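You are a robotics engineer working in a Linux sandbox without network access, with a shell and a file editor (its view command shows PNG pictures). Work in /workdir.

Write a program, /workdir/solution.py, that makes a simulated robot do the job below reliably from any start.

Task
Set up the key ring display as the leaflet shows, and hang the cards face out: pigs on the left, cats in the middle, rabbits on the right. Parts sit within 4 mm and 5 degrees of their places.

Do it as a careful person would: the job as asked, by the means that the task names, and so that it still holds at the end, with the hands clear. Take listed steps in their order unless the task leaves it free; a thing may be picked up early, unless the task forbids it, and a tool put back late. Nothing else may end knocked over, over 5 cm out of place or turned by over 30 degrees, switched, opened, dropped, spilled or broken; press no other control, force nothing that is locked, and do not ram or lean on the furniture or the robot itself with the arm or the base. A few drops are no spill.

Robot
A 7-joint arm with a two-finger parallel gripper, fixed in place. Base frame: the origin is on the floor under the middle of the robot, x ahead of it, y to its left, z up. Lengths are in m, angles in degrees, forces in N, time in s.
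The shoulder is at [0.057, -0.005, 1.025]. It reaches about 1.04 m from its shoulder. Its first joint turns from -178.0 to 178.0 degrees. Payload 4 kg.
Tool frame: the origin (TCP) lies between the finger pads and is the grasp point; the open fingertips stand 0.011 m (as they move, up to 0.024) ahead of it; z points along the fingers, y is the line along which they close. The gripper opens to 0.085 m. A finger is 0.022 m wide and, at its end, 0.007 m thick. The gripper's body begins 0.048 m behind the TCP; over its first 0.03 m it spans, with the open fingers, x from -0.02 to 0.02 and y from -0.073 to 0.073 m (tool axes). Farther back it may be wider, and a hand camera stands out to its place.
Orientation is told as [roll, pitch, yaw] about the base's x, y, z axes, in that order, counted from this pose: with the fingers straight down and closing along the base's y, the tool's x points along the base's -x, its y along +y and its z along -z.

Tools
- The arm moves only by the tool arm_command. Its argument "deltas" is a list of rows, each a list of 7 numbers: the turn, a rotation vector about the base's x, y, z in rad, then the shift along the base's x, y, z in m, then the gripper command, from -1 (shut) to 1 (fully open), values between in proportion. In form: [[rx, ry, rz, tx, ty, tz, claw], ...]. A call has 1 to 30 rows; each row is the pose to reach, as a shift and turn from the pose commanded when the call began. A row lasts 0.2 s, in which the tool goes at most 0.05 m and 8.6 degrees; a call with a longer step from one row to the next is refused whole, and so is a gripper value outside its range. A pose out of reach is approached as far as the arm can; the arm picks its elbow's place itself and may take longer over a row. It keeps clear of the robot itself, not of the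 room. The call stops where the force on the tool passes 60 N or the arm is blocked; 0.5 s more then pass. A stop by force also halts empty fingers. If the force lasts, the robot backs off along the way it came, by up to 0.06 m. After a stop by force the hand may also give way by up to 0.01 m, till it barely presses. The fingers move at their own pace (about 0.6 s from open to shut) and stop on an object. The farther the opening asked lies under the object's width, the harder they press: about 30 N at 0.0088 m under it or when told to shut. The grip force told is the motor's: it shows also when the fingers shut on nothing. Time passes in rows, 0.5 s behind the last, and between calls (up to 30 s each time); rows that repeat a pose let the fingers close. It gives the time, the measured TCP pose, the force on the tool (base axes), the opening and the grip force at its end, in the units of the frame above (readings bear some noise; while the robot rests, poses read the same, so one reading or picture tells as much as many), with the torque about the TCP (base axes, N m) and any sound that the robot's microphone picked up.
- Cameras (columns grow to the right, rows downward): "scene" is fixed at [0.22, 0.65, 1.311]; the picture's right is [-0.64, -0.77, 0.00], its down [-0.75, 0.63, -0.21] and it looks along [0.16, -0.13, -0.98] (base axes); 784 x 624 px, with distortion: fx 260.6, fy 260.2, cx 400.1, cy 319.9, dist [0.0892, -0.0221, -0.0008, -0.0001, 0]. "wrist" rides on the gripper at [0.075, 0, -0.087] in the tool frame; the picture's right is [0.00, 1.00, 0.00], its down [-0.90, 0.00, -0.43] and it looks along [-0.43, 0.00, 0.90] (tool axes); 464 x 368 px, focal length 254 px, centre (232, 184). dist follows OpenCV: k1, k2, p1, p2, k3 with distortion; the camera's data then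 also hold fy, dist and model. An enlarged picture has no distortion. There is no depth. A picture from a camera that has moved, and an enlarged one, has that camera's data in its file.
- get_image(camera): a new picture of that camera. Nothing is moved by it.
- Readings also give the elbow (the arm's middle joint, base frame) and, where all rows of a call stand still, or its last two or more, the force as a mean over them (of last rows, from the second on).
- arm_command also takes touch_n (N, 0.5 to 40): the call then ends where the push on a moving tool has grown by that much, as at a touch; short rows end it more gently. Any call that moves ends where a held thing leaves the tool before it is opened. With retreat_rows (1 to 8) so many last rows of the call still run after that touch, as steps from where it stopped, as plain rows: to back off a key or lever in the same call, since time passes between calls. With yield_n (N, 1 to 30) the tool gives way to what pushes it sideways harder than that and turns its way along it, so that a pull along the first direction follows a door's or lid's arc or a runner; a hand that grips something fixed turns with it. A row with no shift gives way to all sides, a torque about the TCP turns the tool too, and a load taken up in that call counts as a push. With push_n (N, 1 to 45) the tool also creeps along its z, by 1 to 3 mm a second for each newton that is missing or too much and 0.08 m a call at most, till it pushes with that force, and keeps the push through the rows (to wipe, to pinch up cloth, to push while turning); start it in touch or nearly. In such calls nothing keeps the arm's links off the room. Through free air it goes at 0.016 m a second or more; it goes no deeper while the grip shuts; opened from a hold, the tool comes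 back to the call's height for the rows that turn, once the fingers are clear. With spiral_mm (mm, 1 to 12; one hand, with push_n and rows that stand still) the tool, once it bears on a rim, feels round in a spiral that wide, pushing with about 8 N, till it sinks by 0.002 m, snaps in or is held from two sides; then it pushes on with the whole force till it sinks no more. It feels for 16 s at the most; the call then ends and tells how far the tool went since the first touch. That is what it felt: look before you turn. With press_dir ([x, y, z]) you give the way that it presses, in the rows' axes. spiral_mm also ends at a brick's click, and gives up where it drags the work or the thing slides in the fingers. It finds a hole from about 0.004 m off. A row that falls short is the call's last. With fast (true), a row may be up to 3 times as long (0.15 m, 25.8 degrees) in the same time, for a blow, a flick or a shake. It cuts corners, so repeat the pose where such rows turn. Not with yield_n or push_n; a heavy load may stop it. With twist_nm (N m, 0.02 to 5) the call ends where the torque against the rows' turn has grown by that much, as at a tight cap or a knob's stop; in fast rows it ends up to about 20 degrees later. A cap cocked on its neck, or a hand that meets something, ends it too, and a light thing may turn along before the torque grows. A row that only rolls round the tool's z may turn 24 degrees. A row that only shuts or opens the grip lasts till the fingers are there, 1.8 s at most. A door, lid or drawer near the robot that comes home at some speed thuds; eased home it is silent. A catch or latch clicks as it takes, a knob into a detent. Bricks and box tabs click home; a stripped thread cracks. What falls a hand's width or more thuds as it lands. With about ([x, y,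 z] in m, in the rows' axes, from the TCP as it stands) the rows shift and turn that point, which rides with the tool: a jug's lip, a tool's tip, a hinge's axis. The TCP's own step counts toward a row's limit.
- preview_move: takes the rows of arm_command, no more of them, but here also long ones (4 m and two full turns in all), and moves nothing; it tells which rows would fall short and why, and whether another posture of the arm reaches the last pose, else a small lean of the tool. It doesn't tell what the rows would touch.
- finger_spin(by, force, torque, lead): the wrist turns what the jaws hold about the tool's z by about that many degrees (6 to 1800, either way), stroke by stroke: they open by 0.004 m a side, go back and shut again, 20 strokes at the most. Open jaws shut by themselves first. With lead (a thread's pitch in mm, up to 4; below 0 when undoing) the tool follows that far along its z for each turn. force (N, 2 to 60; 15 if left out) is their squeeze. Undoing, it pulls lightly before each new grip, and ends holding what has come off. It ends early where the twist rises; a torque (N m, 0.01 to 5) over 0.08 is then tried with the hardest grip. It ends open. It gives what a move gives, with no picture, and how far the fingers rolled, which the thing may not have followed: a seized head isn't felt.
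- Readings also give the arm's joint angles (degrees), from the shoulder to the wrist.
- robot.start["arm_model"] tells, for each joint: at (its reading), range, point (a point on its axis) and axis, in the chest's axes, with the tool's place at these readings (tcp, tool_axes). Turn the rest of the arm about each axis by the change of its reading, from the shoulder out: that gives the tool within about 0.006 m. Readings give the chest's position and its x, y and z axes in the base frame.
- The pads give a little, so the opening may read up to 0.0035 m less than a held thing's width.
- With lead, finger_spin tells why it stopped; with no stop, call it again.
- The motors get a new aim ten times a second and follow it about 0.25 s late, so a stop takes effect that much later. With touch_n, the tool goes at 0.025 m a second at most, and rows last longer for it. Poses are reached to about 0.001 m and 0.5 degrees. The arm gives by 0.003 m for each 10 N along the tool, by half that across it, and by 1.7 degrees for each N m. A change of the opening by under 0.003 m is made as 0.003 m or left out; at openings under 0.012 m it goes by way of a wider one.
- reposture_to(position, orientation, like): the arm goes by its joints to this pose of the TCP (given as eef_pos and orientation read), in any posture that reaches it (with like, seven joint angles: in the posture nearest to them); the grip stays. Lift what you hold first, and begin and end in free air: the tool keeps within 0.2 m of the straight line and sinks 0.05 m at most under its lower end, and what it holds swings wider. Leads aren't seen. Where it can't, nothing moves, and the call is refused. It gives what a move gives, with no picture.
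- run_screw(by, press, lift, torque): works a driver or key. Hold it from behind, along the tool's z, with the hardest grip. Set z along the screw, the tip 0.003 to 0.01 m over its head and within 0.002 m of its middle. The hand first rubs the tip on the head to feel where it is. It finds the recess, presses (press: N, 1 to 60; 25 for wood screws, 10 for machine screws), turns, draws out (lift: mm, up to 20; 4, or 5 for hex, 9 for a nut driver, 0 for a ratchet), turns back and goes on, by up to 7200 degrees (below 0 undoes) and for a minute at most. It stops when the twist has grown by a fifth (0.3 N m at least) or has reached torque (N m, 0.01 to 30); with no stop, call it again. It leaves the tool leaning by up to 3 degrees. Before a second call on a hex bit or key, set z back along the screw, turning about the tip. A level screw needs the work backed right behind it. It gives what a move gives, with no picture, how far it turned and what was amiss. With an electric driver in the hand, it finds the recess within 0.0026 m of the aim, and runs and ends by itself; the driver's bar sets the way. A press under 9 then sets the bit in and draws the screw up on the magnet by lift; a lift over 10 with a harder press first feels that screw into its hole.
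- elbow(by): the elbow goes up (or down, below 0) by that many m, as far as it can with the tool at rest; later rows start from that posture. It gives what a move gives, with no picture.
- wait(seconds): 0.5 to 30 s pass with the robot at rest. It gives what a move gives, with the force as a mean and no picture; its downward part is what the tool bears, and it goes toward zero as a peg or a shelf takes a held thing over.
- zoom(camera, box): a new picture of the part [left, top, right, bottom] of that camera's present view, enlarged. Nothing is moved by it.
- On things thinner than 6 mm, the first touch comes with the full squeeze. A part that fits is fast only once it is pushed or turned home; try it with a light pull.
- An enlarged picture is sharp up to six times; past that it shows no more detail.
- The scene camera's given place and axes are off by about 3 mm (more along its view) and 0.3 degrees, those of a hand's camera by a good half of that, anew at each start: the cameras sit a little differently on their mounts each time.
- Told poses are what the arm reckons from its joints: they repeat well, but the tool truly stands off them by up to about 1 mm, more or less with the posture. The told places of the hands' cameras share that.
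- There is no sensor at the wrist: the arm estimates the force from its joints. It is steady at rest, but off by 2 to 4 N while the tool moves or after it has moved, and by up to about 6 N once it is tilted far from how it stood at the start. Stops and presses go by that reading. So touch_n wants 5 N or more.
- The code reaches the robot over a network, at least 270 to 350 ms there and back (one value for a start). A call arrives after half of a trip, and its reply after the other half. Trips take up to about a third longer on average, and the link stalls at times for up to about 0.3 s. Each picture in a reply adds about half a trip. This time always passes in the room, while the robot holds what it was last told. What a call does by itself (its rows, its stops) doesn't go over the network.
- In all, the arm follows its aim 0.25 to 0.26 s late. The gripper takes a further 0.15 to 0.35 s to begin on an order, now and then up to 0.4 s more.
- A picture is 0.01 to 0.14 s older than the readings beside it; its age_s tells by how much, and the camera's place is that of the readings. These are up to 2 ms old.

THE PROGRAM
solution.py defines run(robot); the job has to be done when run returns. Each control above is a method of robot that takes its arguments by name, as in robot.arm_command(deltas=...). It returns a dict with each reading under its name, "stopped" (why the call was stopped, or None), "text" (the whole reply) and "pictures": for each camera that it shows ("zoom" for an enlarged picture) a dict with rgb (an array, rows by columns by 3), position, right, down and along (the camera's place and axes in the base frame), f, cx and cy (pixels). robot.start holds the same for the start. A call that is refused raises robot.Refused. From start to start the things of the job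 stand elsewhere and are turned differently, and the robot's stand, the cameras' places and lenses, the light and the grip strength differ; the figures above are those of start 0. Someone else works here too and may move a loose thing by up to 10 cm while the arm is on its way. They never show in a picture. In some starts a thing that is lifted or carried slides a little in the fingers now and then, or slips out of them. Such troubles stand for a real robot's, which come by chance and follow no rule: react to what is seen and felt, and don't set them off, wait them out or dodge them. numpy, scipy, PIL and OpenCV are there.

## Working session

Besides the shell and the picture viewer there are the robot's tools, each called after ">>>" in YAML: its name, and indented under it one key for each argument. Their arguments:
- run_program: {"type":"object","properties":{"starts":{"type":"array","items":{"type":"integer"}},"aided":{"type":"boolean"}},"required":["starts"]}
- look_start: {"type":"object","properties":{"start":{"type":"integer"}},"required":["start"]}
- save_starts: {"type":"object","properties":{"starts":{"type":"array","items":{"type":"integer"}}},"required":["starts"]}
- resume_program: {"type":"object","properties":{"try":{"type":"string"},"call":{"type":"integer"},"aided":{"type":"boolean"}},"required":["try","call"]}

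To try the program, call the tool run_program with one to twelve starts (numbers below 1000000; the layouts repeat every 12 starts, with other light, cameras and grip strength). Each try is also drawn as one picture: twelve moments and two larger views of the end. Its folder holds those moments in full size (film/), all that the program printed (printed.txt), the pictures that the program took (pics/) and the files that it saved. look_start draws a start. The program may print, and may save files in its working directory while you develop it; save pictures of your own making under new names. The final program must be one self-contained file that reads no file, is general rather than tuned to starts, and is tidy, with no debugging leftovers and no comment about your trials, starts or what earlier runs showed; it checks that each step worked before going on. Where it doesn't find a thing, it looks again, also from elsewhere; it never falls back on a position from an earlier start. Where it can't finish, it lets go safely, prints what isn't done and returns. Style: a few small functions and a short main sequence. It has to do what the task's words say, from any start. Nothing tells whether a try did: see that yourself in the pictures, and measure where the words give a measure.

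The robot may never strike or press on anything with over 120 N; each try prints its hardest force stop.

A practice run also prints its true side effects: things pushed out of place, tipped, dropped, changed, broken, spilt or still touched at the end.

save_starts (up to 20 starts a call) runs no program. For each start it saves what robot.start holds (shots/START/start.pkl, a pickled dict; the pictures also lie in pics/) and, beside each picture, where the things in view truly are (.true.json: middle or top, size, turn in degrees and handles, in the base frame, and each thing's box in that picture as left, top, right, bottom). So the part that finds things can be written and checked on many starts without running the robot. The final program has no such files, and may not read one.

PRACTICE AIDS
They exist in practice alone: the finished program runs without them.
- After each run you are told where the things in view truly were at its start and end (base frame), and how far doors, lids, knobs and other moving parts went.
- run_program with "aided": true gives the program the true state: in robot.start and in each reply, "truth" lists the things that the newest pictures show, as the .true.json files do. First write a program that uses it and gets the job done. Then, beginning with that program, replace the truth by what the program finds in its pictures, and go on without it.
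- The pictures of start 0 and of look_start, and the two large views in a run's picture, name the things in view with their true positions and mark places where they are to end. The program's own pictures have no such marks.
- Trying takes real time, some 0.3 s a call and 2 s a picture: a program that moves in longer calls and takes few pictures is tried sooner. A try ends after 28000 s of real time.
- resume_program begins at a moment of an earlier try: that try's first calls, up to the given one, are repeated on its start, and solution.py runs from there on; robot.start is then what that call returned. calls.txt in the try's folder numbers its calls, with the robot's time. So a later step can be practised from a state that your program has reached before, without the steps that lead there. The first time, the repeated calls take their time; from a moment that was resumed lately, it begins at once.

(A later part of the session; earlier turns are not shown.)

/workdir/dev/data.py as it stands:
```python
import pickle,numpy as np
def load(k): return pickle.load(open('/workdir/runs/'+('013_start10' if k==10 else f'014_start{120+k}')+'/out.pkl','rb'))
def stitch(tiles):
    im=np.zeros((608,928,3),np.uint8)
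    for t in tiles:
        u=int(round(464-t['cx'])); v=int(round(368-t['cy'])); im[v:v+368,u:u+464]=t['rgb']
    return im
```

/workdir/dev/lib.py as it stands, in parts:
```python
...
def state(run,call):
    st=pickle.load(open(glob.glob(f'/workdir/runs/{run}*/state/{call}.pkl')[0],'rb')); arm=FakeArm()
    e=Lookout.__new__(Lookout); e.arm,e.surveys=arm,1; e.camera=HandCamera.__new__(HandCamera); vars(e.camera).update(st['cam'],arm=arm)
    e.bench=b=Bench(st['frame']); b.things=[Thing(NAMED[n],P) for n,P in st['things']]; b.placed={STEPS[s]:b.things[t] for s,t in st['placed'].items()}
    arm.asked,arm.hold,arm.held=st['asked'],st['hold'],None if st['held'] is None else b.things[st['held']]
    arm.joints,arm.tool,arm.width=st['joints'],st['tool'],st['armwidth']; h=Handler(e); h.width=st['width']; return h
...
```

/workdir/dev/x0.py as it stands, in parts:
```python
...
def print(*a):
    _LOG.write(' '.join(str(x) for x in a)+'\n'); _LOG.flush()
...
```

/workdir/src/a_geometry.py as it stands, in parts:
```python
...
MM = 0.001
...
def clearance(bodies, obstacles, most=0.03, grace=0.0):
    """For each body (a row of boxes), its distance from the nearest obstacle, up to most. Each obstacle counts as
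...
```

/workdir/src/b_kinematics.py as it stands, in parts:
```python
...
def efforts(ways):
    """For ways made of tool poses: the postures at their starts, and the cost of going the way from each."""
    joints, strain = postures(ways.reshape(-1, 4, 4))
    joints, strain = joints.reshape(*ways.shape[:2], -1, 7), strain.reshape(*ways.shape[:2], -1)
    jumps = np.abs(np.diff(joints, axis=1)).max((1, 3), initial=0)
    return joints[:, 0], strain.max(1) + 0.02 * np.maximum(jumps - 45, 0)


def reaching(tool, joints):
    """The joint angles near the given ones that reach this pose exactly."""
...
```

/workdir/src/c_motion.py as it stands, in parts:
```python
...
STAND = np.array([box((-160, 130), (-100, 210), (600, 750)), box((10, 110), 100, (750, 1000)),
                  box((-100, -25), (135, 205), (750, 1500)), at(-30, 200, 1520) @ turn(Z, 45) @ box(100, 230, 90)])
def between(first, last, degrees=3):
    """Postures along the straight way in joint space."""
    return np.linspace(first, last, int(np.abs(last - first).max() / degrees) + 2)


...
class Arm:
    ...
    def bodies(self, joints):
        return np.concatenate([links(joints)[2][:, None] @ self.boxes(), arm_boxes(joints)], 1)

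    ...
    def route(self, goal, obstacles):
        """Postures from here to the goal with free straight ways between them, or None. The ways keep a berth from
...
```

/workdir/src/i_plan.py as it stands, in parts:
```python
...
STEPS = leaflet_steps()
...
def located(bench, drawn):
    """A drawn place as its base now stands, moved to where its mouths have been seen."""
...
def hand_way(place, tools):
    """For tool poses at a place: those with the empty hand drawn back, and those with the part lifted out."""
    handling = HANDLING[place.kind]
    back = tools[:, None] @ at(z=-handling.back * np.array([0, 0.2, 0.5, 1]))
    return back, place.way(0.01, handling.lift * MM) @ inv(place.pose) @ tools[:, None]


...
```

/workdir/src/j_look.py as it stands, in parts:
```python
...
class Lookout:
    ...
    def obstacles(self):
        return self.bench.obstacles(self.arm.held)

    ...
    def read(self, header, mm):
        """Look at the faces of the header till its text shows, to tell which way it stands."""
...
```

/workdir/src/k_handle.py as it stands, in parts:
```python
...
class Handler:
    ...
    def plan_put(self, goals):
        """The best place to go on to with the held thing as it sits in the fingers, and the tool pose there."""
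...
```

```bash
cd /workdir; cat src/f_vision.py dev/hooks.py
```

```text
# ---------------------------------------------------------------- seeing

# Ranges of hue (degrees), saturation and lightness, on log scales in which the bench top is the reference,
# and for thin things how much darker they are than what lies beside them.
ANY = (-999, 999)
COLOURS = {
    "pink": [(-18, 45), (0.17, 2), ANY], "yellow": [(-110, -68), (0.42, 3), (-1.2, 2)],
    "blue": [(115, 170), (0.17, 2), ANY], "green": [(-185, -135), (0.15, 2), ANY],
    "white": [ANY, (-1, 0.15), (-0.25, 2)], "grey": [ANY, (-1, 0.24), (-1.2, 2)], "dark": [ANY, ANY, (-5, -0.45)],
    "red wood": [(-50.5, -25), (0.17, 0.7), ANY], "dark wood": [(-62, 0), (0.15, 2), (-5, -0.2), (0.17, 9)],
    "pale wood": [(-100, -56), (0.14, 0.55), (-0.6, 2)], "bright wood": [(-100, -56), (0.14, 0.45), (0.24, 2)]}
SOFTNESS = (3, 0.04, 0.1, 0.1)
WHITE_FROM_BENCH = np.array([-0.19, 0.28, 0], np.float32)


def tones(rgb):
    """Red and blue against green, and lightness, on log scales."""
    logs = np.log(cv2.GaussianBlur(np.float32(rgb), (0, 0), 0.8) + 6)
    return cv2.transform(logs, np.float32([[1, -1, 0], [0, -1, 1], [0.5, 0.5, 0]]))


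class View:
    """A picture without distortion, its camera, what is known to stand in it, and maps of its edges and colours."""

    def __init__(self, rgb, camera, f, centre, white, hand=NO_BOXES):
        self.rgb, self.camera, self.f, self.centre = cv2.GaussianBlur(np.float32(rgb), (0, 0), 0.7), camera, f, centre
        self.eye, self.size = origin(camera), np.array(rgb.shape[1::-1])
        red, blue, light = cv2.split(tones(rgb) - white)
        darker = cv2.morphologyEx(light, cv2.MORPH_BLACKHAT, np.ones((int(0.04 * f) * 2 + 1,) * 2))
        self.features, self.maps = (np.degrees(np.arctan2(blue, red)), np.hypot(red, blue), light, darker), {}
        self.depth = np.pad(np.full(self.size[::-1] - 8, np.inf, np.float32), 4)
        self.screen(hand, afresh=False)
        self.past_hand = self.depth.copy()

    def pixels(self, points):
        local = (points - self.eye) @ self.camera[:3, :3]
        return local[..., :2] / np.maximum(local[..., 2:], 0.02) * self.f + self.centre

    def rays(self, pixels):
        return np.append((pixels - self.centre) / self.f, np.ones((len(pixels), 1)), 1) @ self.camera[:3, :3].T

    def screen(self, boxes, afresh=True):
        """Take what lies behind these boxes as out of sight."""
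        if afresh:
            self.depth = self.past_hand.copy()
        for body, corners in zip(boxes, self.pixels(apply(boxes, CORNERS))):
            (left, top), (right, bottom) = np.clip([corners.min(0), corners.max(0) + 1], 0, self.size).astype(int)
            part = self.depth[top:bottom, left:right]
            rays = self.rays(np.mgrid[top:bottom, left:right][::-1].reshape(2, -1).T)
            np.minimum(part, entering(self.eye, rays, body[None]).reshape(part.shape) + 2 * MM, part)

    def spend(self, colour, boxes):
        """Take this colour within the outlines of these boxes as accounted for."""
        spent = np.zeros(self.depth.shape, np.uint8)
        for corners in self.pixels(apply(boxes, CORNERS)):
            cv2.fillConvexPoly(spent, cv2.convexHull(np.int32(corners.round())), 1)
        self.map(colour)[cv2.dilate(spent, np.ones((5, 5))) > 0] = -0.2
        self.maps = {key: found for key, found in self.maps.items() if key[0] != colour or not key[1]}

    def edge_map(self):
        """Edge strength from 0 to 1, as a complex number at twice the angle across the edge."""
        light = cv2.blur(self.rgb.mean(2), (7, 7))[..., None] + 40
        gx, gy = (cv2.Sobel(self.rgb, -1, *order, scale=0.125) / light for order in ((1, 0), (0, 1)))
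        doubled = ((gx + 1j * gy) ** 2).sum(2)
        return doubled / (np.abs(doubled) + 0.05 ** 2)

    def colour_map(self, colour):
        """From 1, where the colour is, down to -0.6."""
        inside = [np.minimum(feature - low, high - feature) / soft
                  for feature, (low, high), soft in zip(self.features, COLOURS[colour], SOFTNESS)]
        return np.clip(np.min(inside, 0), -0.6, 1)

    def map(self, name, blur=0):
        if (name, blur) not in self.maps and blur:
            sharp = self.map(name)
            planes = sharp.view(np.float32).reshape(*sharp.shape, -1)
            self.maps[name, blur] = cv2.GaussianBlur(planes, (0, 0), blur).view(sharp.dtype).reshape(sharp.shape)
        elif (name, blur) not in self.maps:
            self.maps[name, blur] = self.edge_map() if name == "edges" else self.colour_map(name)
        return self.maps[name, blur]

    def project(self, poses, points):
        """For the same points at many poses: pixels as complex numbers, their indices, and which are in sight."""
        cameras = np.float32((inv(self.camera) @ poses)[:, :3].transpose(1, 0, 2).reshape(-1, 4))
        x, y, z = (cameras @ np.float32(np.append(points, np.ones((len(points), 1)), 1).T)).reshape(3, len(poses), -1)
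        scale = np.float32(self.f) / np.maximum(z, 0.02)
        u, v = x * scale + np.float32(self.centre[0]), y * scale + np.float32(self.centre[1])
        column, row = (np.clip(w + 0.5, 0, int(size) - 1).astype(np.intp) for w, size in zip((u, v), self.size))
        index = row * self.size[0] + column
        return u + 1j * v, index, (z > 0) & (z < self.depth.take(index))

    def sees(self, shape, T, points):
        """Which of these points of a shape at T are in sight."""
        return self.project(T[None], points)[2][0] & ~hidden(self.eye, apply(T, points), T @ shape.screens)


def showing(shape, eyes):
    """Which edges face each of these eyes, which are given in the shape's own axes."""
    left, right = (eyes @ shape.edges[:, k].T > (shape.edges[:, 0] * shape.edges[:, k]).sum(1) for k in (2, 3))
    return np.where(shape.rounded, left != right, left | right)


def match(shape, poses, views, vague):
    """How well colours and edges of the shape agree with the views at each pose, for poses vague by so many m."""
    score = np.zeros(len(poses))
    area, radius = norm(shape.spots[:, 1], axis=1).sum(), norm(shape.edges[:, 0], axis=1).max()
    outline = norm(shape.edges[:, 1], axis=1) @ np.where(shape.rounded, 0.12, 1)
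    for view in views:
        local = apply(inv(view.camera), origin(poses))
        bounds = np.stack([-view.centre, view.size - view.centre]) / view.f * local[:, None, 2:]
        near = (np.abs(local[:, :2] - bounds.mean(1)) < np.ptp(bounds, axis=1) / 2 + 1.3 * radius).all(1)
        if not near.any():
            continue
        T = poses[near]
        eyes = ((view.eye - origin(T))[:, None] @ T[:, :3, :3])[:, 0]
        distance = norm(eyes, axis=1)
        blur = 2 ** int(np.clip(np.round(np.log2(vague * view.f / np.median(distance))), 0, 4))
        _, index, seen = view.project(T, shape.spots[:, 0])
        seen = seen * np.maximum(eyes @ shape.spots[:, 1].T - (shape.spots[:, 0] * shape.spots[:, 1]).sum(1), 0)
        for colour in sorted(set(shape.colours)):
            these = shape.colours == colour
            found = (view.map(colour.lstrip("-"), blur // 2).take(index[:, these]) * seen[:, these]).sum(1)
            score[near] += found / distance / area * (-3 if colour[0] == "-" else 3)
        shown = showing(shape, eyes)
        rows = np.flatnonzero(shown.any(0))
        middles, index, seen = view.project(T, shape.edges[rows, 0])
        along = view.project(T, shape.edges[rows, 0] + shape.edges[rows, 1] / 10)[0] - middles
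        found = -(view.map("edges", blur).take(index) * along.conj() ** 2).real / (np.abs(along) + 1e-6)
        score[near] += (found * (seen & shown[:, rows])).sum(1) * distance / view.f * 25 * blur ** 0.6 / outline
    return score


def climb(shape, starts, views, spread, axes=np.eye(3), rounds=8, crowd=56):
    """From each start, the best matching pose within about spread (a step), by the cross-entropy method."""
    best, root = np.zeros((len(starts), 1, 6)), np.tile(np.eye(6), (len(starts), 1, 1))
    middle = best
    for vague in np.geomspace(max(spread[3:].max() / 2, 0.7 * MM), 0.5 * MM, rounds):
        steps = np.concatenate([best, middle + rng.normal(size=(len(starts), crowd, 6)) @ root], 1)
        poses = nudged(starts[:, None], steps * spread, axes)
        score = match(shape, poses.reshape(-1, 4, 4), views, vague).reshape(len(starts), -1) - 0.004 * (steps ** 2).sum(2)
        elite = np.take_along_axis(steps, np.argsort(-score)[:, :crowd // 7, None], 1)
        away, best, middle = elite - middle, elite[:, :1], elite.mean(1, keepdims=True)
        scatter = 0.75 * np.swapaxes(away, 1, 2) @ away / away.shape[1] + 0.2 * np.swapaxes(root, 1, 2) @ root
        root = np.swapaxes(np.linalg.cholesky(scatter), 1, 2)
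    return nudged(starts, best[:, 0] * spread, axes), score.max(1)


def edge_misses(shape, T, view, reach):
    """For the edges in sight: middles, directions across them in the picture, how far off the picture's nearest
    edge within reach (m) is, in pixels and in reaches, how strong that edge is, and their lengths in pixels."""
    shown = showing(shape, apply(inv(T), view.eye[None]))[0] & view.sees(shape, T, shape.edges[:, 0])
    middles, extents = apply(T, shape.edges[shown, 0]), shape.edges[shown, 1] @ T[:3, :3].T
    pixels = view.pixels(middles)
    along = (view.pixels(middles + extents / 10) - pixels) * 10
    across, reach = unit(along[:, ::-1] * [1, -1]), max(reach * view.f / norm(view.eye - origin(T)), 1.2)
    if not shown.any():
        return middles, across, *np.zeros((4, 0))
    offsets = np.arange(-np.ceil(1.5 * reach) - 1, np.ceil(1.5 * reach) + 1.1, 0.5)
    grid = np.float32(pixels[:, None] + across[:, None] * offsets[:, None])
    profile = sum(cv2.remap(view.rgb, grid + np.float32(k * unit(along)[:, None]), None, cv2.INTER_LINEAR,
                            borderMode=cv2.BORDER_REPLICATE) for k in (-1.5, 0, 1.5)) / 3
    slope = norm(profile[:, 2:] - profile[:, :-2], axis=2)
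    strength = 1 - 1 / (1 + (slope / (profile[:, 1:-1].mean(2) + 40) / 0.03) ** 2)
    before, here, after = slope[:, :-2], slope[:, 1:-1], slope[:, 2:]
    peaks = (here >= before) * (here > after) * strength[:, 1:-1]
    pick = np.arange(len(peaks)), (peaks * here ** 0.5 * np.exp(-(offsets[2:-2] / reach) ** 2)).argmax(1)
    fine = 0.25 * (after - before)[pick] / np.maximum((2 * here - before - after)[pick], 1e-6)
    off = offsets[2:-2][pick[1]] + np.clip(fine, -0.5, 0.5)
    return middles, across, off, off / reach, peaks[pick], norm(along, axis=1)


def refine(shape, T, prior, views, spread, axes=np.eye(3)):
    """T moved onto the edges in the views, and held near prior as far as spread says. Each 10 mm of edge is
    trusted to half a pixel and 0.12 mm."""
    for reach in np.array([1.5, 1, 0.7, 0.5, 0.4, 0.4]) * MM:
        from_prior = (step_between(prior, T).reshape(2, 3) @ axes).ravel()
        rows, misses = [np.diag(1 / spread)], [-from_prior / spread]
        for view in views:
            middles, across, off, share, strength, length = edge_misses(shape, T, view, reach)
            moved = apply(nudged(T, np.eye(6) * 1e-5, axes) @ inv(T), middles)
            slopes = ((view.pixels(moved) - view.pixels(middles)) * across).sum(2).T / 1e-5
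            per_mm = view.f * MM / norm(middles - view.eye, axis=1)
            weight = np.sqrt(strength * length / per_mm / 10 / (1 + (share / 0.4) ** 2)) / np.hypot(0.5, 0.12 * per_mm)
            rows.append(slopes * weight[:, None])
            misses.append(off * weight)
        T = nudged(T, np.linalg.lstsq(np.concatenate(rows), np.concatenate(misses), rcond=None)[0], axes)
    return T


def agreement(kind, T, views):
    """The shares of the edges and of the colour in sight that the views bear out, and how much is in sight."""
    shape, edges, colours = kind.shape, np.array([0, 1e-6]), np.array([0, 1e-10])
    middles, areas = np.swapaxes(shape.spots[shape.colours == kind.colour], 0, 1)
    for view in views:
        _, _, _, share, strength, length = edge_misses(shape, T, view, 0.6 * MM)
        edges += length @ (strength * np.exp(-share ** 2)), length.sum()
        seen = np.maximum((unit(apply(inv(T), view.eye[None]) - middles) * areas).sum(1), 0) * view.sees(shape, T, middles)
        colours += seen @ (view.map(kind.colour).take(view.project(T[None], middles)[1][0]) > 0), seen.sum()
    return np.array([edges[0] / edges[1], colours[0] / colours[1], colours[1] / (norm(areas, axis=1).sum() + 1e-8)])


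def darkness(view, poses, outline, outward):
    """For each pose: how much darker the view is just within an outline (in mm) than just outside it."""
    inside, outside = (view.features[2].take(view.project(poses, (outline + s * outward) * MM)[1]) for s in (-0.7, 0.7))
    return np.minimum(outside - inside, 0.6).mean(1)


def leeway(tilt, yaw, across, up):
    """A spread: degrees about the level axes and the upright one, mm along them."""
    return np.concatenate([np.radians([tilt, tilt, yaw]), np.array([across, across, up]) * MM])


def slack(kind, mm):
    """The spread within which no corner of a thing on the bench moves by much more than so many mm."""
    angle = np.degrees(mm * MM / norm(kind.shape.edges[:, 0], axis=1).max())
    return leeway(angle, 1.5 * angle, mm, mm / 2)


def best_fit(kind, starts, views, spread, axes=np.eye(3)):
    """The pose near one of the starts that matches the views best, and how far they bear it out."""
    starts = np.reshape(starts, (-1, 4, 4))
    found, score = climb(kind.shape, starts, views, spread, axes)
    found = np.array([refine(kind.shape, found[k], starts[k], views, spread, axes) for k in np.argsort(-score)[:4]])
    best = found[match(kind.shape, found, views, 0.5 * MM).argmax()]
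    shares = agreement(kind, best, views)
    FITLOG(kind, starts[0], best, views, shares, (shares > kind.least).all(), axes)
    return best, shares


def slid(kind, T, views):
    """T, or a pose along the length of a long thing that matches clearly better: its long edges fit there as well."""
    sizes = norm(kind.shape.boxes[0, :3, :3], axis=0)
    if sizes.max() < 0.1:
        return T
    slides = np.arange(-50, 51) * 2 * MM
    poses = T @ shift(slides[:, None] * np.eye(3)[sizes.argmax()])
    scores = match(kind.shape, poses, views, MM)
    return T if scores.max() < 1.03 * scores[np.abs(slides) < 5 * MM].max() else poses[scores.argmax()]


def fit(kind, starts, views, spread):
    """The best fit, or None if the views don't show such a thing there."""
    best, shares = best_fit(kind, starts, views, spread)
    if (better := slid(kind, best, views) if kind.lies else best) is not best:
        best, shares = best_fit(kind, better, views, spread)
    return best if (shares > kind.least).all() else None


def track(thing, kind, views, spreads, axes=np.eye(3), enough=0.78):
    """Set a thing's pose by these views: within the first spread, unless a wider one matches clearly better.
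    Gives how far its farthest corner has moved."""
    before, fits = thing.corners, []
    for count, spread in zip((4, 5, 8), spreads):
        starts = nudged(thing.pose, rng.normal(size=(count, 6)) * (spread - spreads[0]) * 0.7, axes)
        found, (edges, colour, _) = best_fit(kind, starts, views, spread, axes)
        if edges > min(kind.least[0], 0.42) and colour > kind.least[1] - 0.38:
            fits.append((edges - 0.12 * (spread is not spreads[0]), found))
            if edges > enough:
                break
    if not fits:
        raise Trouble(f"the {kind.shape.name} is not where it was thought to be")
    thing.pose = max(fits, key=itemgetter(0))[1]
    return norm(thing.corners - before, axis=1).max()


def settled(kind, T):
    """T, set exactly upright or flat where a thing of this kind nearly is so."""
    axes = T[:3, 2:3].T if len(kind.same) > 1 else T[:3, :3].T
    up = max(np.concatenate([axes, -axes]), key=lambda axis: axis[2])
    return T if kind in CARDS or up[2] < 0.99 else nudged(T, np.append(np.cross(up, Z), np.zeros(3)))


def in_sight(thing, views):
    """The thing's kind without what is hidden of it, so that no fit gains by drawing it out of its place."""
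    shape = copy.copy(thing.kind.shape)
    edges, spots = (np.any([view.sees(shape, thing.pose, rows[:, 0]) for view in views], 0)
                    for rows in (shape.edges, shape.spots))
    if not edges.any():
        raise Trouble(f"the {shape.name} is hidden")
    shape.edges, shape.rounded = shape.edges[edges], shape.rounded[edges]
    if spots.any():
        shape.spots, shape.colours = shape.spots[spots], shape.colours[spots]
    return replace(thing.kind, shape=shape)


def refit(thing, views, mm):
    """Track a thing that stands or lies within about so many mm of where it was."""
    wide, thing.pose = slack(thing.kind, mm), settled(thing.kind, thing.pose)
    steady = thing.kind not in CARDS and np.abs(thing.pose[2, :3]).max() > 0.9999
    close = np.minimum(wide, leeway(0.3, 90, 99, 0.7) if steady else leeway(3, 90, 99, 99))
    return track(thing, in_sight(thing, views), views, [close, *(np.minimum(k * wide, leeway(6, 90, 99, 99)) for k in (2, 4))])


# ======== dev hooks
import re, os, pickle, time, traceback, sys
np.set_printoptions(linewidth=250, suppress=True, precision=2)
NAMED = {q.shape.name: q for q in KINDS}
class DEV: calls = 0; t0 = time.time(); depth = 0; nfit = 0; hands = None; log = None; troubles = 0; t = 0
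class Halt(BaseException): pass
def LOG(*a): print('%d %.0fs ' % (DEV.calls, time.time() - DEV.t0) + re.sub(r'\.(?=[ \]])', '', re.sub(r'(?<=[ \[]) +| +(?=\])', '', ' '.join(map(str, a)))).replace('-0 ', '0 ').replace('-0]', '0]'), file=DEV.log, flush=True)
def bf(T):
    L = inv(DEV.hands.bench.frame) @ T if DEV.hands else T
    return '%s x%s z%s' % ((origin(L) / MM).round().astype(int), L[:3, 0].round(1), L[:3, 2].round(1))
def overlay(v, s, T):
    im = np.ascontiguousarray(np.uint8(np.clip(v.rgb, 0, 255))[..., ::-1])
    m = apply(T, s.edges[:, 0]); e = s.edges[:, 1] @ T[:3, :3].T; e = unit(e) * np.minimum(norm(e, axis=1), 0.006)[:, None]
    ok = showing(s, apply(inv(T), v.eye[None]))[0] & v.sees(s, T, s.edges[:, 0])
    for a, b in zip(v.pixels(m - e / 4)[ok], v.pixels(m + e / 4)[ok]):
        if abs(a).max() < 5000: cv2.line(im, tuple(np.int32(a * 16)), tuple(np.int32(b * 16)), (255, 0, 0) if 'blue' not in s.name else (0, 0, 255), 1, cv2.LINE_AA, 4)
    return im
WORDS = {'pink card': 'pig', 'yellow card': 'cat', 'blue card': 'rabbit', 'peg': 'wooden peg', 'panel': 'peg panel', 'post': 'post', 'plinth': 'plinth', 'header': 'header', 'finial': 'finial'}
def err(kind, T, axes):
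    c = [np.array(t['centre']) for t in getattr(DEV, 'truth', None) or [] if WORDS.get(kind.shape.name, '?') in t['name'] and 'centre' in t]
    mid = origin(T @ (at(z=-3.4) if kind is FINIAL else at(y=-6.3) if kind in CARDS else EYE))
    return 'ERR %s' % ((min((mid - q for q in c), key=norm) @ DEV.hands.bench.frame[:3, :3]) / MM).round(1) if c else ''
def FITLOG(kind, start, best, views, shares, ok, axes):
    if kind is None: return LOG(start)
    if views and views[0].size[0] > 500: return
    DEV.nfit += 1; d = (step_between(start, best).reshape(2, 3) @ axes)
    LOG('fit#%d' % DEV.nfit, kind.shape.name, shares[:2], np.degrees(d[0]).round(1), (d[1] / MM).round(1), err(kind, best, axes))
    if views and views[0].size[0] < 500:
        cv2.imwrite('fits/%d.jpg' % DEV.nfit, np.hstack([overlay(v, kind.shape, best) for v in views]))
        pickle.dump((kind.shape.name, start, best, axes, [(cv2.imencode('.png', v.raw)[1], v.camera, v.f, v.centre, v.white, v.scr) for v in views]), open('fits/%d.pkl' % DEV.nfit, 'wb'))
_vi, _vs = View.__init__, View.screen
def vi(self, rgb, camera, f, centre, white, hand=NO_BOXES): self.scr = NO_BOXES; self.hand = hand; _vi(self, rgb, camera, f, centre, white, hand); self.raw, self.white = np.uint8(rgb), white
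def vs(self, boxes, afresh=True): self.scr = np.concatenate([self.hand, boxes]) if afresh else np.concatenate([self.scr, boxes]); _vs(self, boxes, afresh)
View.__init__, View.screen = vi, vs
class Proxy:
    def __init__(self, robot): self.r, self.start, self.Refused = robot, robot.start, robot.Refused
    def __getattr__(self, name):
        def call(**k):
            DEV.calls += 1
            try: r = getattr(self.r, name)(**k)
            except self.Refused as e: DEV.calls -= 1; LOG('REFUSED', name, str(e)[:150]); raise
            if r.get('stopped') or ('touch_n' in k and norm(r['force'])>4.5) or 'thud' in r['text']:
                LOG(name, len(k.get('deltas', [])), 'F', np.round(r['force'], 1), 'w%.1f' % (r['width'] / MM), 'STOP ' + str(r['stopped'])[8:44] if r.get('stopped') else '', 'THUD' * ('thud' in r['text']))
            if name not in ('zoom', 'get_image'):
                print(DEV.calls, name[:3], len(k.get('deltas', [])), 'dt%.1f' % (r['t'] - DEV.t), (np.array(k['deltas'][-1][3:6]) / MM).round(1) if 'deltas' in k else '', (np.array(r['eef_pos']) / MM).round(1), np.round(r['orientation'], 1), 'q', np.round(r['joint angles']).astype(int), 'F', np.round(r['force'], 1), 'w%.1f' % (r['width'] / MM), r['stopped'] or '', file=DEV.log2, flush=True)
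                if CFG.get('film', 0) and DEV.calls >= CFG['film']: self.r.get_image(camera='wrist')
            DEV.t = r.get('t', DEV.t); DEV.truth = r.get('truth')
            if DEV.calls >= CFG.get('until', 1e9): raise Halt('until')
            if time.time() - DEV.t0 > CFG.get('limit', 3000): raise Halt('time')
            return r
        return call
def pegs():
    if not getattr(DEV, 'truth', None): return
    T = DEV.hands.arm.robot.r.get_image(camera='scene')['truth']; DEV.calls += 1
    P = [t for t in T if 'plinth' in t['name']][0]; R = turn(Z, P['yaw'])[:3, :3]
    rows = sorted(((t['centre'][2] > 0.9, ((np.array(t['centre']) - P['centre']) @ R / MM).round(1), t.get('tilt')) for t in T if 'wooden peg' in t['name'] and t['centre'][2] > 0.82), key=lambda r: (r[0], r[1][0]))
    LOG('PEGS', *['%s %s' % (r[1][1:], r[2]) for r in rows])
def save(tag):
    h = DEV.hands; b = h.bench; ix = b.things.index
    st = dict(things=[(t.kind.shape.name, t.pose) for t in b.things], placed={STEPS.index(s): ix(t) for s, t in b.placed.items() if t in b.things}, frame=b.frame,
              cam={k: v for k, v in vars(h.camera).items() if k != 'arm'}, held=ix(h.arm.held) if h.arm.held else None, hold=h.arm.hold, asked=h.arm.asked, width=h.width, tag=tag,
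              joints=h.arm.joints, tool=h.arm.tool, armwidth=h.arm.width)
    pickle.dump(st, open('state/%d.pkl' % DEV.calls, 'wb'))
def restore(st, arm):
    e = Lookout.__new__(Lookout); e.arm, e.surveys = arm, 1; e.camera = HandCamera.__new__(HandCamera); vars(e.camera).update(st['cam'], arm=arm)
    e.bench = b = Bench(st['frame']); b.things = [Thing(NAMED[n], P) for n, P in st['things']]; b.placed = {STEPS[s]: b.things[t] for s, t in st['placed'].items()}
    arm.gripped = arm.width; arm.asked, arm.hold, arm.held = st['asked'], st['hold'], None if st['held'] is None else b.things[st['held']]
    return e
def brief(a):
    if isinstance(a, Thing): return a.kind.shape.name + bf(a.pose)
    if isinstance(a, Place): return ('step%d ' % STEPS.index(a.drawn or a) if (a.drawn or a) in STEPS else 'slot ' if a.mouths else 'rest ') + a.kind.shape.name + (bf(a.pose) if a not in STEPS else '')
    if isinstance(a, Grip): return 'grip%.0f@%s z%s x%s' % (a.width / MM, (origin(a.pose @ shift(Z * fingertip(a.width))) / MM).round().astype(int), a.pose[:3, 2].round(1), a.pose[:3, 0].round(1))
    if isinstance(a, np.ndarray) and a.shape == (3,): return str((a / MM).round(1))
    return ''
def traced(owner, name, saves=False, result=False):
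    f = getattr(owner, name) if owner else globals()[name]
    def g(*a, **k):
        if name == 'carry_out' and STEPS.index(a[1]) > 8: pegs()
        if saves: save(name)
        if name == 'carry_out' and STEPS.index(a[1]) > CFG.get('last', 99): raise Halt('last step')
        if not result: LOG(name, *map(brief, a))
        DEV.depth += 1
        try: r = f(*a, **k)
        finally: DEV.depth -= 1
        if result: LOG(name, a[2] / MM if name == 'insert' else '', '->', r, 'left %.1f' % ((origin(DEV.hands.arm.held.pose) - origin(a[1].pose)) @ a[1].out / MM) if name == 'insert' else '', 'w%.1f g%.0f' % (DEV.hands.arm.width / MM, DEV.hands.arm.reply['gripper_force']) if name == 'grasp' else '')
        return r
    setattr(owner, name, g) if owner else globals().update({name: g})
for n in ('carry_out', 'put', 'pick'): traced(Handler, n, True)
for n in ('park', 'free', 'reseat'): traced(Handler, n)
for n in ('grasp', 'insert'): traced(Handler, n, result=True)
for n in ('inspect',): traced(Lookout, n)
traced(None, 'set_plinth', True); traced(None, 'drag')
_lo, _hi, _li, _bo, _run = Lookout.look_over, Handler.__init__, Lookout.__init__, back_off, run
def lo(self):
    if CFG.pop('skip', 0): return
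    len(self.bench.placed) > 8 and pegs(); LOG('look_over'); _lo(self); save('looked'); LOG('missing', [k.shape.name for k in self.bench.missing()], 'undone', [STEPS.index(s) for s in undone(self.bench)])
def hi(self, *a):
    _hi(self, *a); DEV.hands = self
    if 'state' in CFG: self.width = CFG['st']['width']
def li(self, arm):
    if 'state' in CFG: CFG['st'] = pickle.load(open(CFG['state'], 'rb')); vars(self).update(vars(restore(CFG['st'], arm)))
    else: _li(self, arm)
def back_off(*a):
    LOG('TROUBLE', repr(sys.exc_info()[1]), [f.name for f in traceback.extract_tb(sys.exc_info()[2]) if f.name != 'g'][1:]); DEV.troubles += 1; save('trouble')
    if DEV.troubles > CFG.get('troubles', 99): raise Halt('troubles')
    _bo(*a)
Lookout.look_over, Handler.__init__, Lookout.__init__ = lo, hi, li
def run(robot):
    DEV.log, DEV.log2 = open('log.txt', 'w'), open('moves.txt', 'w'); os.makedirs('fits', exist_ok=True); os.makedirs('state', exist_ok=True); DEV.t0 = time.time(); DEV.calls = CFG.get('call', 0)
    try: _run(Proxy(robot))
    except Halt as e: print('halt', e)
    except Exception: LOG(traceback.format_exc()); print(traceback.format_exc()[-300:])
    LOG('END t', DEV.t); print('calls', DEV.calls, 'real', round(time.time() - DEV.t0), 'cpu', round(time.process_time()), 'troubles', DEV.troubles)
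```

```bash
cd /workdir; cat tmp/s.py tmp/p.py; cat src/e_kit.py
```

```text
exec(open('dev/lib.py').read())
I=[]
for k in map(int,sys.argv[1:]):
    o=load(k); V=survey_views(o); t0=time.time()
    pegs=np.mean([t['centre'] for t in o['truth'] if 'wooden peg' in t['name']],0)
    F=shift(pegs-Z*0.031)@turn(Z,o['yaw'])@at(27.5)@inv(PACKING[PEG_BLOCK])
    B=Bench(F); LOGS.clear()
    for kind,T in PACKING.items():
        B.find(kind,(F@T)[None],V,leeway(0.1,1,4,2))
    for kind in [HEADER,PANEL,POST,PEG,*CARDS,FINIAL]:
        B.find(kind,B.homes(kind),V,leeway(2 if kind in CARDS else 1,1,2,1))
    LOG('   time',round(time.time()-t0,1))
    for kind in [LEAFLET,PLINTH,HEADER,*CARDS,FINIAL,PANEL,POST,PEG]:
        t=time.time()
        for i in range(kind.count+1):
            if len(B.all(kind))<kind.count:
                P=B.search(kind,V)
                if P is not None: B.add(Thing(kind,P),V)
        LOG('   time',round(time.time()-t,1))
    print('==',k,round(time.time()-t0,1),[(kd.shape.name,len(B.all(kd))) for kd in [LEAFLET,PLINTH,*CARDS,HEADER,PANEL,POST,FINIAL,PEG] if len(B.all(kd))<kd.count])
    print(' | '.join(' '.join(map(str,l)) for l in LOGS if len(sys.argv)<3 or (l[0][0]!=' ' and ((not l[2] and l[1][0]>0.4) or l[2] and l[1][0]<0.55 or (l[1][1]<0.6 and 'card' in l[0])))))
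    pickle.dump(([(t.kind.shape.name,t.pose) for t in B.things],F),open(f'tmp/bench{k}.pkl','wb'))
    I+=[draw(V[i],[(t.kind.shape,t.pose) for t in B.things],1,B.boxes(part='screens'))[:500,a:b] for i,a,b in ((2,250,800),(0,0,600))]
    cv2.imwrite(f'tmp/sv{k}.png',np.hstack(I[-2:]))
cv2.imwrite('tmp/a.png',np.vstack([np.hstack(I[i:i+2]) for i in range(0,len(I),2)]))
import time; t=time.time()
exec(open('dev/lib.py').read())
if len(sys.argv)<3: print('load',time.time()-t,{k.shape.name:len(g) for k,g in GRIPS.items()})
cam=HandCamera.__new__(HandCamera); cam.lens=LENS; cam.mount=EYE; cam.f=254; cam.centre=np.array([232,184]); cam.size=np.array([464,368])
import os; b=float(os.environ.get('B',545))
def show(g): return '%.0f@%s z%s x%s'%(g.width/MM,(origin(g.pose@shift(Z*fingertip(g.width)))/MM).round().astype(int),g.pose[:3,2].round(1),g.pose[:3,0].round(1))
for k in map(int,sys.argv[1:]):
    B=benchof(k); P=B.one(PLINTH); sh=apply(inv(B.frame),SHOULDER[None])[0]/MM; P.pose=B.frame@at(0,sh[1]+b,15); B.placed[STEPS[0]]=P
    for th in B.things:
        if th is not P and th.kind in GRIPS and clearance(th.boxes[None],P.boxes)[0]<0.012: th.pose=rests(B,th,P.pose@box(330,400,100)[None])[0].pose
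    print(sh[:2].round(),end=' '); out=[]; t0=time.time()
    for st in STEPS[1:]:
        t=time.time(); goal=located(B,st); G=GRIPS[st.kind]; best=None
        for between in (0,1):
            for th in [q for q in B.all(st.kind) if q not in B.placed.values()][:2]:
                R=rests(B,th) if between else []
                fur,on=stages(B,cam,th,[goal],R); c,_=grip_costs(B,cam,th,place_of(B,th),G,False); j=(c+on).argmin()
                if best is None or (c+on)[j]<best[0]: best=((c+on)[j],th,j,c[j],between,np.isfinite(c).sum(),np.isfinite(on).sum())
            if best[0]<5: break
        tot,th,j,c,between,n1,n2=best
        if len(sys.argv)<3: print(st.kind.shape.name,round(tot,1),round(c,1),'via'*between,n1,n2,show(G[j]),round(time.time()-t,1))
        else: out.append('%s%.1f%s'%(st.kind.shape.name[:2],tot,'v'*between+('(%d,%d)'%(n1,n2) if tot>99 else '')))
        th.pose=goal.pose; B.placed[st]=th
    print(k,*out,round(time.time()-t0))
# ---------------------------------------------------------------- the kit
# Each part has the axes it will have in the display: x to the right, y to the back, z up.

FRONT = turn(X, 90)
HALF_TURNS = np.array([EYE, turn(X, 180), turn(Y, 180), turn(Z, 180)])
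SPINS = turn(Z, np.arange(0.0, 360, 15))
COLUMNS = (-62, 0, 62)


@dataclass(eq=False)
class Kind:
    """A kind of thing: its shape and colour, how many there are, how it can lie, and which turns leave it the same."""
    shape: Shape
    colour: str
    count: int
    lies: list
    alike: np.ndarray = field(default_factory=lambda: EYE[None])
    same: np.ndarray = field(default_factory=lambda: EYE[None])
    least: tuple = (0.45, 0.45, 0.01)


@dataclass(eq=False)
class Thing:
    kind: Kind
    pose: np.ndarray
    lost: bool = False

    @property
    def boxes(self):
        return self.pose @ self.kind.shape.boxes

    @property
    def corners(self):
        return apply(self.boxes, CORNERS).reshape(-1, 3)

    @property
    def screens(self):
        return self.pose @ self.kind.shape.screens


def plinth():
    shape = Shape("plinth", 12).block(box(280, 114.6, 30), "red wood")
    for x in (-110, 110):
        shape.mark(at(x, 12.5, 15), 30.9, 30.9, weight=4)
    return shape.mark(at(y=-57.5) @ FRONT, 152, 20, "grey")


def post():
    shape = Shape("post", 9).block(box(29.8, 29.8, (-109, 111)), "red wood", 2).solid(box(26, 26, (-111, -109)))
    shape.line([(14.9, 7.9, 111), (14.9, 7.9, -87), (14.9, -7.9, -87), (14.9, -7.9, 111)], X)
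    shape.line([(14.9, 7.9, -87), (14.9, -7.9, -87)], X, weight=5)
    shape.line([(14.9, 7.9, 111), (6.2, 7.9, 111), (6.2, -7.9, 111), (14.9, -7.9, 111)], Z, weight=3)
    return shape.mark(at(-4.5, 0, 111), 8.7, 8.7, round=True, weight=3)


def panel():
    shape = Shape("panel", 10).block(box(206, 15, 84), "pale wood", 3)
    for x in COLUMNS:
        shape.mark(at(x, -7.5, 28) @ FRONT, 8.7, 8.9, "dark", round=True, weight=3)
    return shape


def header():
    return Shape("header", 9).block(box(206, 15, 52), "green", 3)


def finial():
    egg = [(10.6 * np.sin(a), -14.2 * np.cos(a)) for a in np.radians(np.arange(20, 181, 16))]
    shape = Shape("finial", 3).turned([(0, -21), (4, -21), (4, -13)], "").bare(box(50, 50, 50))
    shape.turned(egg, "white", rounded=True).screened(box(12, 12, 16))
    return shape.solid(box(19, 19, (-13, 14)), box(7.6, 7.6, (-21, -13)), screen=False)


def peg():
    profile = [(0, -25), (2.7, -25), (3.94, -23), (3.94, 23), (2.7, 25), (0, 25)]
    return Shape("peg", 4).turned(profile, "dark wood").bare(box(9, 9, (24, 26))).solid(box(7.6, 7.6, 50), screen=False).screened(box(5, 5, 48))


def card(colour):
    shape = Shape(colour + " card", 4).block(box(46, 2.3, 76), colour).solid(box(20, (-13, -1), (-22, -2)))
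    shape.mark(at(0, -1.15, -4.5) @ FRONT, 41, 41, "grey").bare(box(26, 9, (-25, 2)))
    for side in (FRONT, inv(FRONT)):
        shape.mark(at(z=26.3) @ side @ at(z=1.15), 12, 12, "-" + colour, round=True, weight=3)
    return shape


def holder(name, size, places, opening, round=False):
    """A block of the kit, with its origin under its middle and slots or holes in its top."""
    shape = Shape(name, 11).block(box(*size[:2], (0, size[2])), "pale wood")
    shape.colours[shape.spots[:, 1, 2] > 0] = "bright wood"
    for x, y in places:
        shape.mark(at(x, y, size[2]), *opening, round=round)
    return Kind(shape, "bright wood", 1, [EYE], least=(0.4, 0.05, 0.05))


def leaflet():
    sheet = Shape("leaflet", 20).block(box(420, (0, 3), (0, 297)), "white")
    return joined((sheet, turn(X, -30))).solid(box(420, (60, 150), (0, 90)), screen=False)


FLAT = [turn(X, 90), turn(X, -90)]
PLINTH = Kind(plinth(), "red wood", 1, [EYE], HALF_TURNS[::3], least=(0.55, 0.3, 0.01))
POST = Kind(post(), "red wood", 2, [turn(Y, -90), EYE], products(HALF_TURNS[:2], SPINS[::6]), least=(0.55, 0.3, 0.01))
PANEL = Kind(panel(), "pale wood", 2, [EYE, *FLAT], HALF_TURNS, least=(0.45, 0.35, 0.01))
HEADER = Kind(header(), "green", 1, [EYE, turn(Y, 90), *FLAT], HALF_TURNS, least=(0.35, 0.5, 0.01))
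FINIAL = Kind(finial(), "white", 2, [EYE, turn(X, 84)], same=SPINS)
PEG = Kind(peg(), "dark wood", 6, [FRONT], same=products(HALF_TURNS[:2], SPINS), least=(0.6, 0.15, 0.01))
CARDS = [Kind(card(colour), colour, 2, FLAT * 2 + list(turn(X, np.array([30.0, 60, 120, -30, -60, -120]))), HALF_TURNS)
         for colour in ("pink", "yellow", "blue")]

RACK_SLOTS = [(0, y) for y in (-55, 0, 55)]
CARD_SLOTS = list(itertools.product((-80, 0, 80), (-35, 35)))
PEG_HOLES = list(itertools.product((-82.5, -27.5, 27.5, 82.5), (-27.5, 27.5)))
RACK = holder("rack", (230, 150, 20), RACK_SLOTS, (209, 18))
CARD_BLOCK = holder("card block", (230, 110, 18), CARD_SLOTS, (48, 3.4))
PEG_BLOCK = holder("peg block", (210, 100, 20), PEG_HOLES, (9, 9), round=True)
LEAFLET = Kind(leaflet(), "white", 1, [EYE], least=(0.4, 0.35, 0.01))

KINDS = [RACK, CARD_BLOCK, PEG_BLOCK, LEAFLET, PLINTH, HEADER, *CARDS, FINIAL, PANEL, POST, PEG]

# How the kit is packed on its board, and where in each holder the parts stand.
PACKING = {RACK: at(-295.6, 73.5), CARD_BLOCK: at(295, 75.7), PEG_BLOCK: at(290.3, -89)}
BENCH_HEIGHT = 0.75
BOARD, TABLE = box(880, 330, (-9, 0)), box(1400, (-230, 700), (-300, -9))
SLOTS = {**{kind: (RACK, products(at(*np.transpose(RACK_SLOTS), height), HALF_TURNS[::3]), 14)
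            for kind, height in ((PANEL, 48), (HEADER, 32))},
         PEG: (PEG_BLOCK, at(*np.transpose(PEG_HOLES), 31), 14), FINIAL: (PEG_BLOCK, at(*np.transpose(PEG_HOLES), 32.8), 8.2),
         **{kind: (CARD_BLOCK, products(at(*np.transpose(CARD_SLOTS), 43), HALF_TURNS[::3]), 13) for kind in CARDS}}
LAID_OUT = {**PACKING, POST: at(-290, np.array([-62, -127]), 15) @ turn(Y, -90),
            LEAFLET: products(at(x=np.arange(-400, 401, 20)), at(y=np.arange(190, 331, 14), z=-9), turn(Z, np.arange(-15.0, 16, 5)))}
```

```bash
cd /workdir; export OMP_NUM_THREADS=1 OPENBLAS_NUM_THREADS=1; mkdir -p tmp/old; cp tmp/bench*.pkl tmp/old/; (python tmp/s.py 0 1 2 3 4 5 2>&1 | grep -v '^$' | cut -c1-250) & (python tmp/s.py 6 7 8 9 10 11 2>&1 | grep -v '^$'| cut -c1-250); wait
```

```text
== 6 10.9 []
== 7 8.8 []
== 8 13.1 []
yellow card [0.44 0.59 0.06] False | blue card [0.21 0.6  0.18] False | blue card [0.52 0.3  0.06] False
== 9 10.2 []
== 10 10.1 []
blue card [0.24 0.19 0.11] False
== 11 9.4 []
== 0 10.7 []
pink card [0.26 0.45 0.44] False | pink card [0.36 0.49 0.11] False | yellow card [0.33 0.49 0.56] False
== 1 9.3 []
blue card [0.27 0.42 0.17] False | blue card [0.25 0.37 0.29] False
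== 2 12.9 []
blue card [0.16 0.35 0.14] False
== 3 9.8 []
yellow card [0.22 0.55 0.15] False | yellow card [0.2  0.48 0.36] False | yellow card [0.1  0.4  0.49] False | blue card [0.25 0.49 0.16] False | blue card [0.2  0.46 0.35] False
== 4 10.1 []
yellow card [0.39 0.38 0.2 ] False | blue card [0.18 0.51 0.58] False | blue card [0.26 0.44 0.21] False
== 5 10.0 []
yellow card [0.19 0.44 0.21] False
```

```bash
cd /workdir; export OMP_NUM_THREADS=1 OPENBLAS_NUM_THREADS=1; cat > tmp/t.py <<'E'
exec(open('dev/lib.py').read())
h=state('052_start4',85); arm=h.arm; b=h.bench
print(arm.held and arm.held.kind.shape.name)
for st in STEPS[1:3]:
    pl=located(b,st)
    for i in range(3):
        try:
            place,tool=h.plan_put([pl])
        except Exception as e: print(e); break
        (back,),(lifted,)=hand_way(place,tool[None])
        ((joints,),(cost,)),obst=efforts(np.array([[lifted[-1],tool,back[-1]]])),np.concatenate([h.eyes.obstacles(),STAND])
        for best in np.argsort(cost)[:2]:
            t=time.time(); s=arm.route(reaching(lifted[-1],joints[best]),obst)
            way=np.concatenate([between(a,c) for a,c in zip([arm.joints]+s,s)]) if s else None
            print(len(s) if s else None,round(time.time()-t,2),s and clearance(arm.bodies(way),obst).min()/MM)
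        break
E
python tmp/t.py
```

```text
Traceback (most recent call last):
  File "/workdir/tmp/t.py", line 2, in <module>
    h=state('052_start4',85); arm=h.arm; b=h.bench
  File "<string>", line 77, in state
IndexError: list index out of range
```

```bash
cd /workdir; export OMP_NUM_THREADS=1 OPENBLAS_NUM_THREADS=1; ls runs/052_start4/state | sort -n | head -30 | tr '\n' ' '; sed -i "s/state('052_start4',85)/state('052_start4',int(sys.argv[1]))/" tmp/t.py; grep -n " put " runs/052_start4/log.txt | head -4
```

```text
19.pkl 31.pkl 41.pkl 59.pkl 72.pkl 84.pkl 109.pkl 128.pkl 140.pkl 159.pkl 170.pkl 214.pkl 226.pkl 249.pkl 252.pkl 263.pkl 276.pkl 291.pkl 317.pkl 328.pkl 336.pkl 376.pkl 396.pkl 408.pkl 425.pkl 435.pkl 466.pkl 479.pkl 510.pkl 522.pkl 18:41 72s put step1 post[-110 66 116] x[1 0 0] z[0 0 1] 
34:72 110s put rest post[-200 -130 111] x[1 0 0] z[0 0 1] 
44:109 173s put rest post[-200 -130 111] x[1 0 0] z[0 0 1] 
62:140 219s put step2 post[105 71 117] x[-1 0.2 0] z[0 0 1] 
```

```bash
cd /workdir; export OMP_NUM_THREADS=1 OPENBLAS_NUM_THREADS=1; sed -i 's/for st in STEPS\[1:3\]/for st in [undone(b)[0]]/' tmp/t.py; for s in 41 72 109 140 170 226; do python tmp/t.py $s; done; python tmp/p.py 0 1 2 3 4 5 & python tmp/p.py 6 7 8 9 10 11; wait
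```

```text
post
2 0.12 24.77139594300856
3 0.04 24.77139594300856
post
3 0.09 24.347935153083213
3 0.06 24.347935153083213
post
4 0.34 30.0
4 0.19 24.23162682893507
post
1 0.01 23.026106976999248
1 0.01 22.904211699238743
panel
3 0.15 23.465772302657214
2 0.08 28.02835594744445
panel
2 0.06 26.337187173028852
3 0.07 27.777292609971262
[ 222. -496.] 6 po2.8 po4.1v pa2.3 pa2.0 he0.8 fi1.3 fi0.5 pe0.3 pe0.3 pe0.4 pi1.2 ye2.4 bl6.9v pe0.3 pe0.3 pe0.2 piinf(0,28) ye9.8v blinf(91,4) 24
[ 168. -559.] 0 po1.2 po3.6v pa4.0v pa5.5v he1.1 fi1.3 fi0.6 pe0.4 pe0.4 pe0.4 pi4.8v ye1.6 bl1.5 pe0.5 pe0.2 pe0.3 piinf(39,34) ye6.0v blinf(15,6) 24
[ 139. -548.] 1 po1.0 po3.6v pa2.3 pa2.6 he11.0v fi1.3 fi0.4 pe0.3 pe0.4 pe0.5 pi6.7v ye1.6 bl7.4v pe0.3 pe0.2 pe0.3 pi7.2v yeinf(44,4) bl1.5 26
[ 175. -499.] 2 po1.8 po3.5v pa1.1 pa1.1 he1.2 fi1.4 fi0.5 pe0.3 pe0.4 pe0.4 pi0.7 ye2.4 bl1.7 pe0.4 pe0.2 pe0.2 pi1.0 ye6.6v blinf(87,6) 17
[ 260. -539.] 3 po3.5 po5.5v pa5.1v pa12.1 he2.6v fi1.9 fi0.5 pe0.3 pe0.3 pe0.3 pi0.7 ye4.8v bl1.2 pe0.3 pe0.5 pe0.4 pi6.0v ye8.6v bl4.9v 25
[ 144. -490.] 4 po1.0 po3.5v pa1.0 pa1.0 he2.3 fi1.3 fi0.4 pe0.3 pe0.4 pe0.4 pi0.9 ye2.4 bl6.4v pe0.3 pe0.2 pe0.3 pi6.7v yeinf(48,4) bl7.4v 22
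[ 249. -462.] 5 po2.7v po5.8v pa1.8 pa1.4 he3.5 fi1.7 fi0.4 pe0.2 pe0.3 pe0.4 pi7.8v ye2.4 bl1.8 pe0.7 pe0.5 pe0.4 pi8.7v ye4.9v bl2.4 20Traceback (most recent call last):
  File "/workdir/tmp/p.py", line 10, in <module>
    if th is not P and th.kind in GRIPS and clearance(th.boxes[None],P.boxes)[0]<0.012: th.pose=rests(B,th,P.pose@box(330,400,100)[None])[0].pose
                                                                                                ~~~~~~~~~~~~~~~~~~~~~~~~~~~~~~~~~~~~~~~~~^^^
IndexError: list index out of range
```

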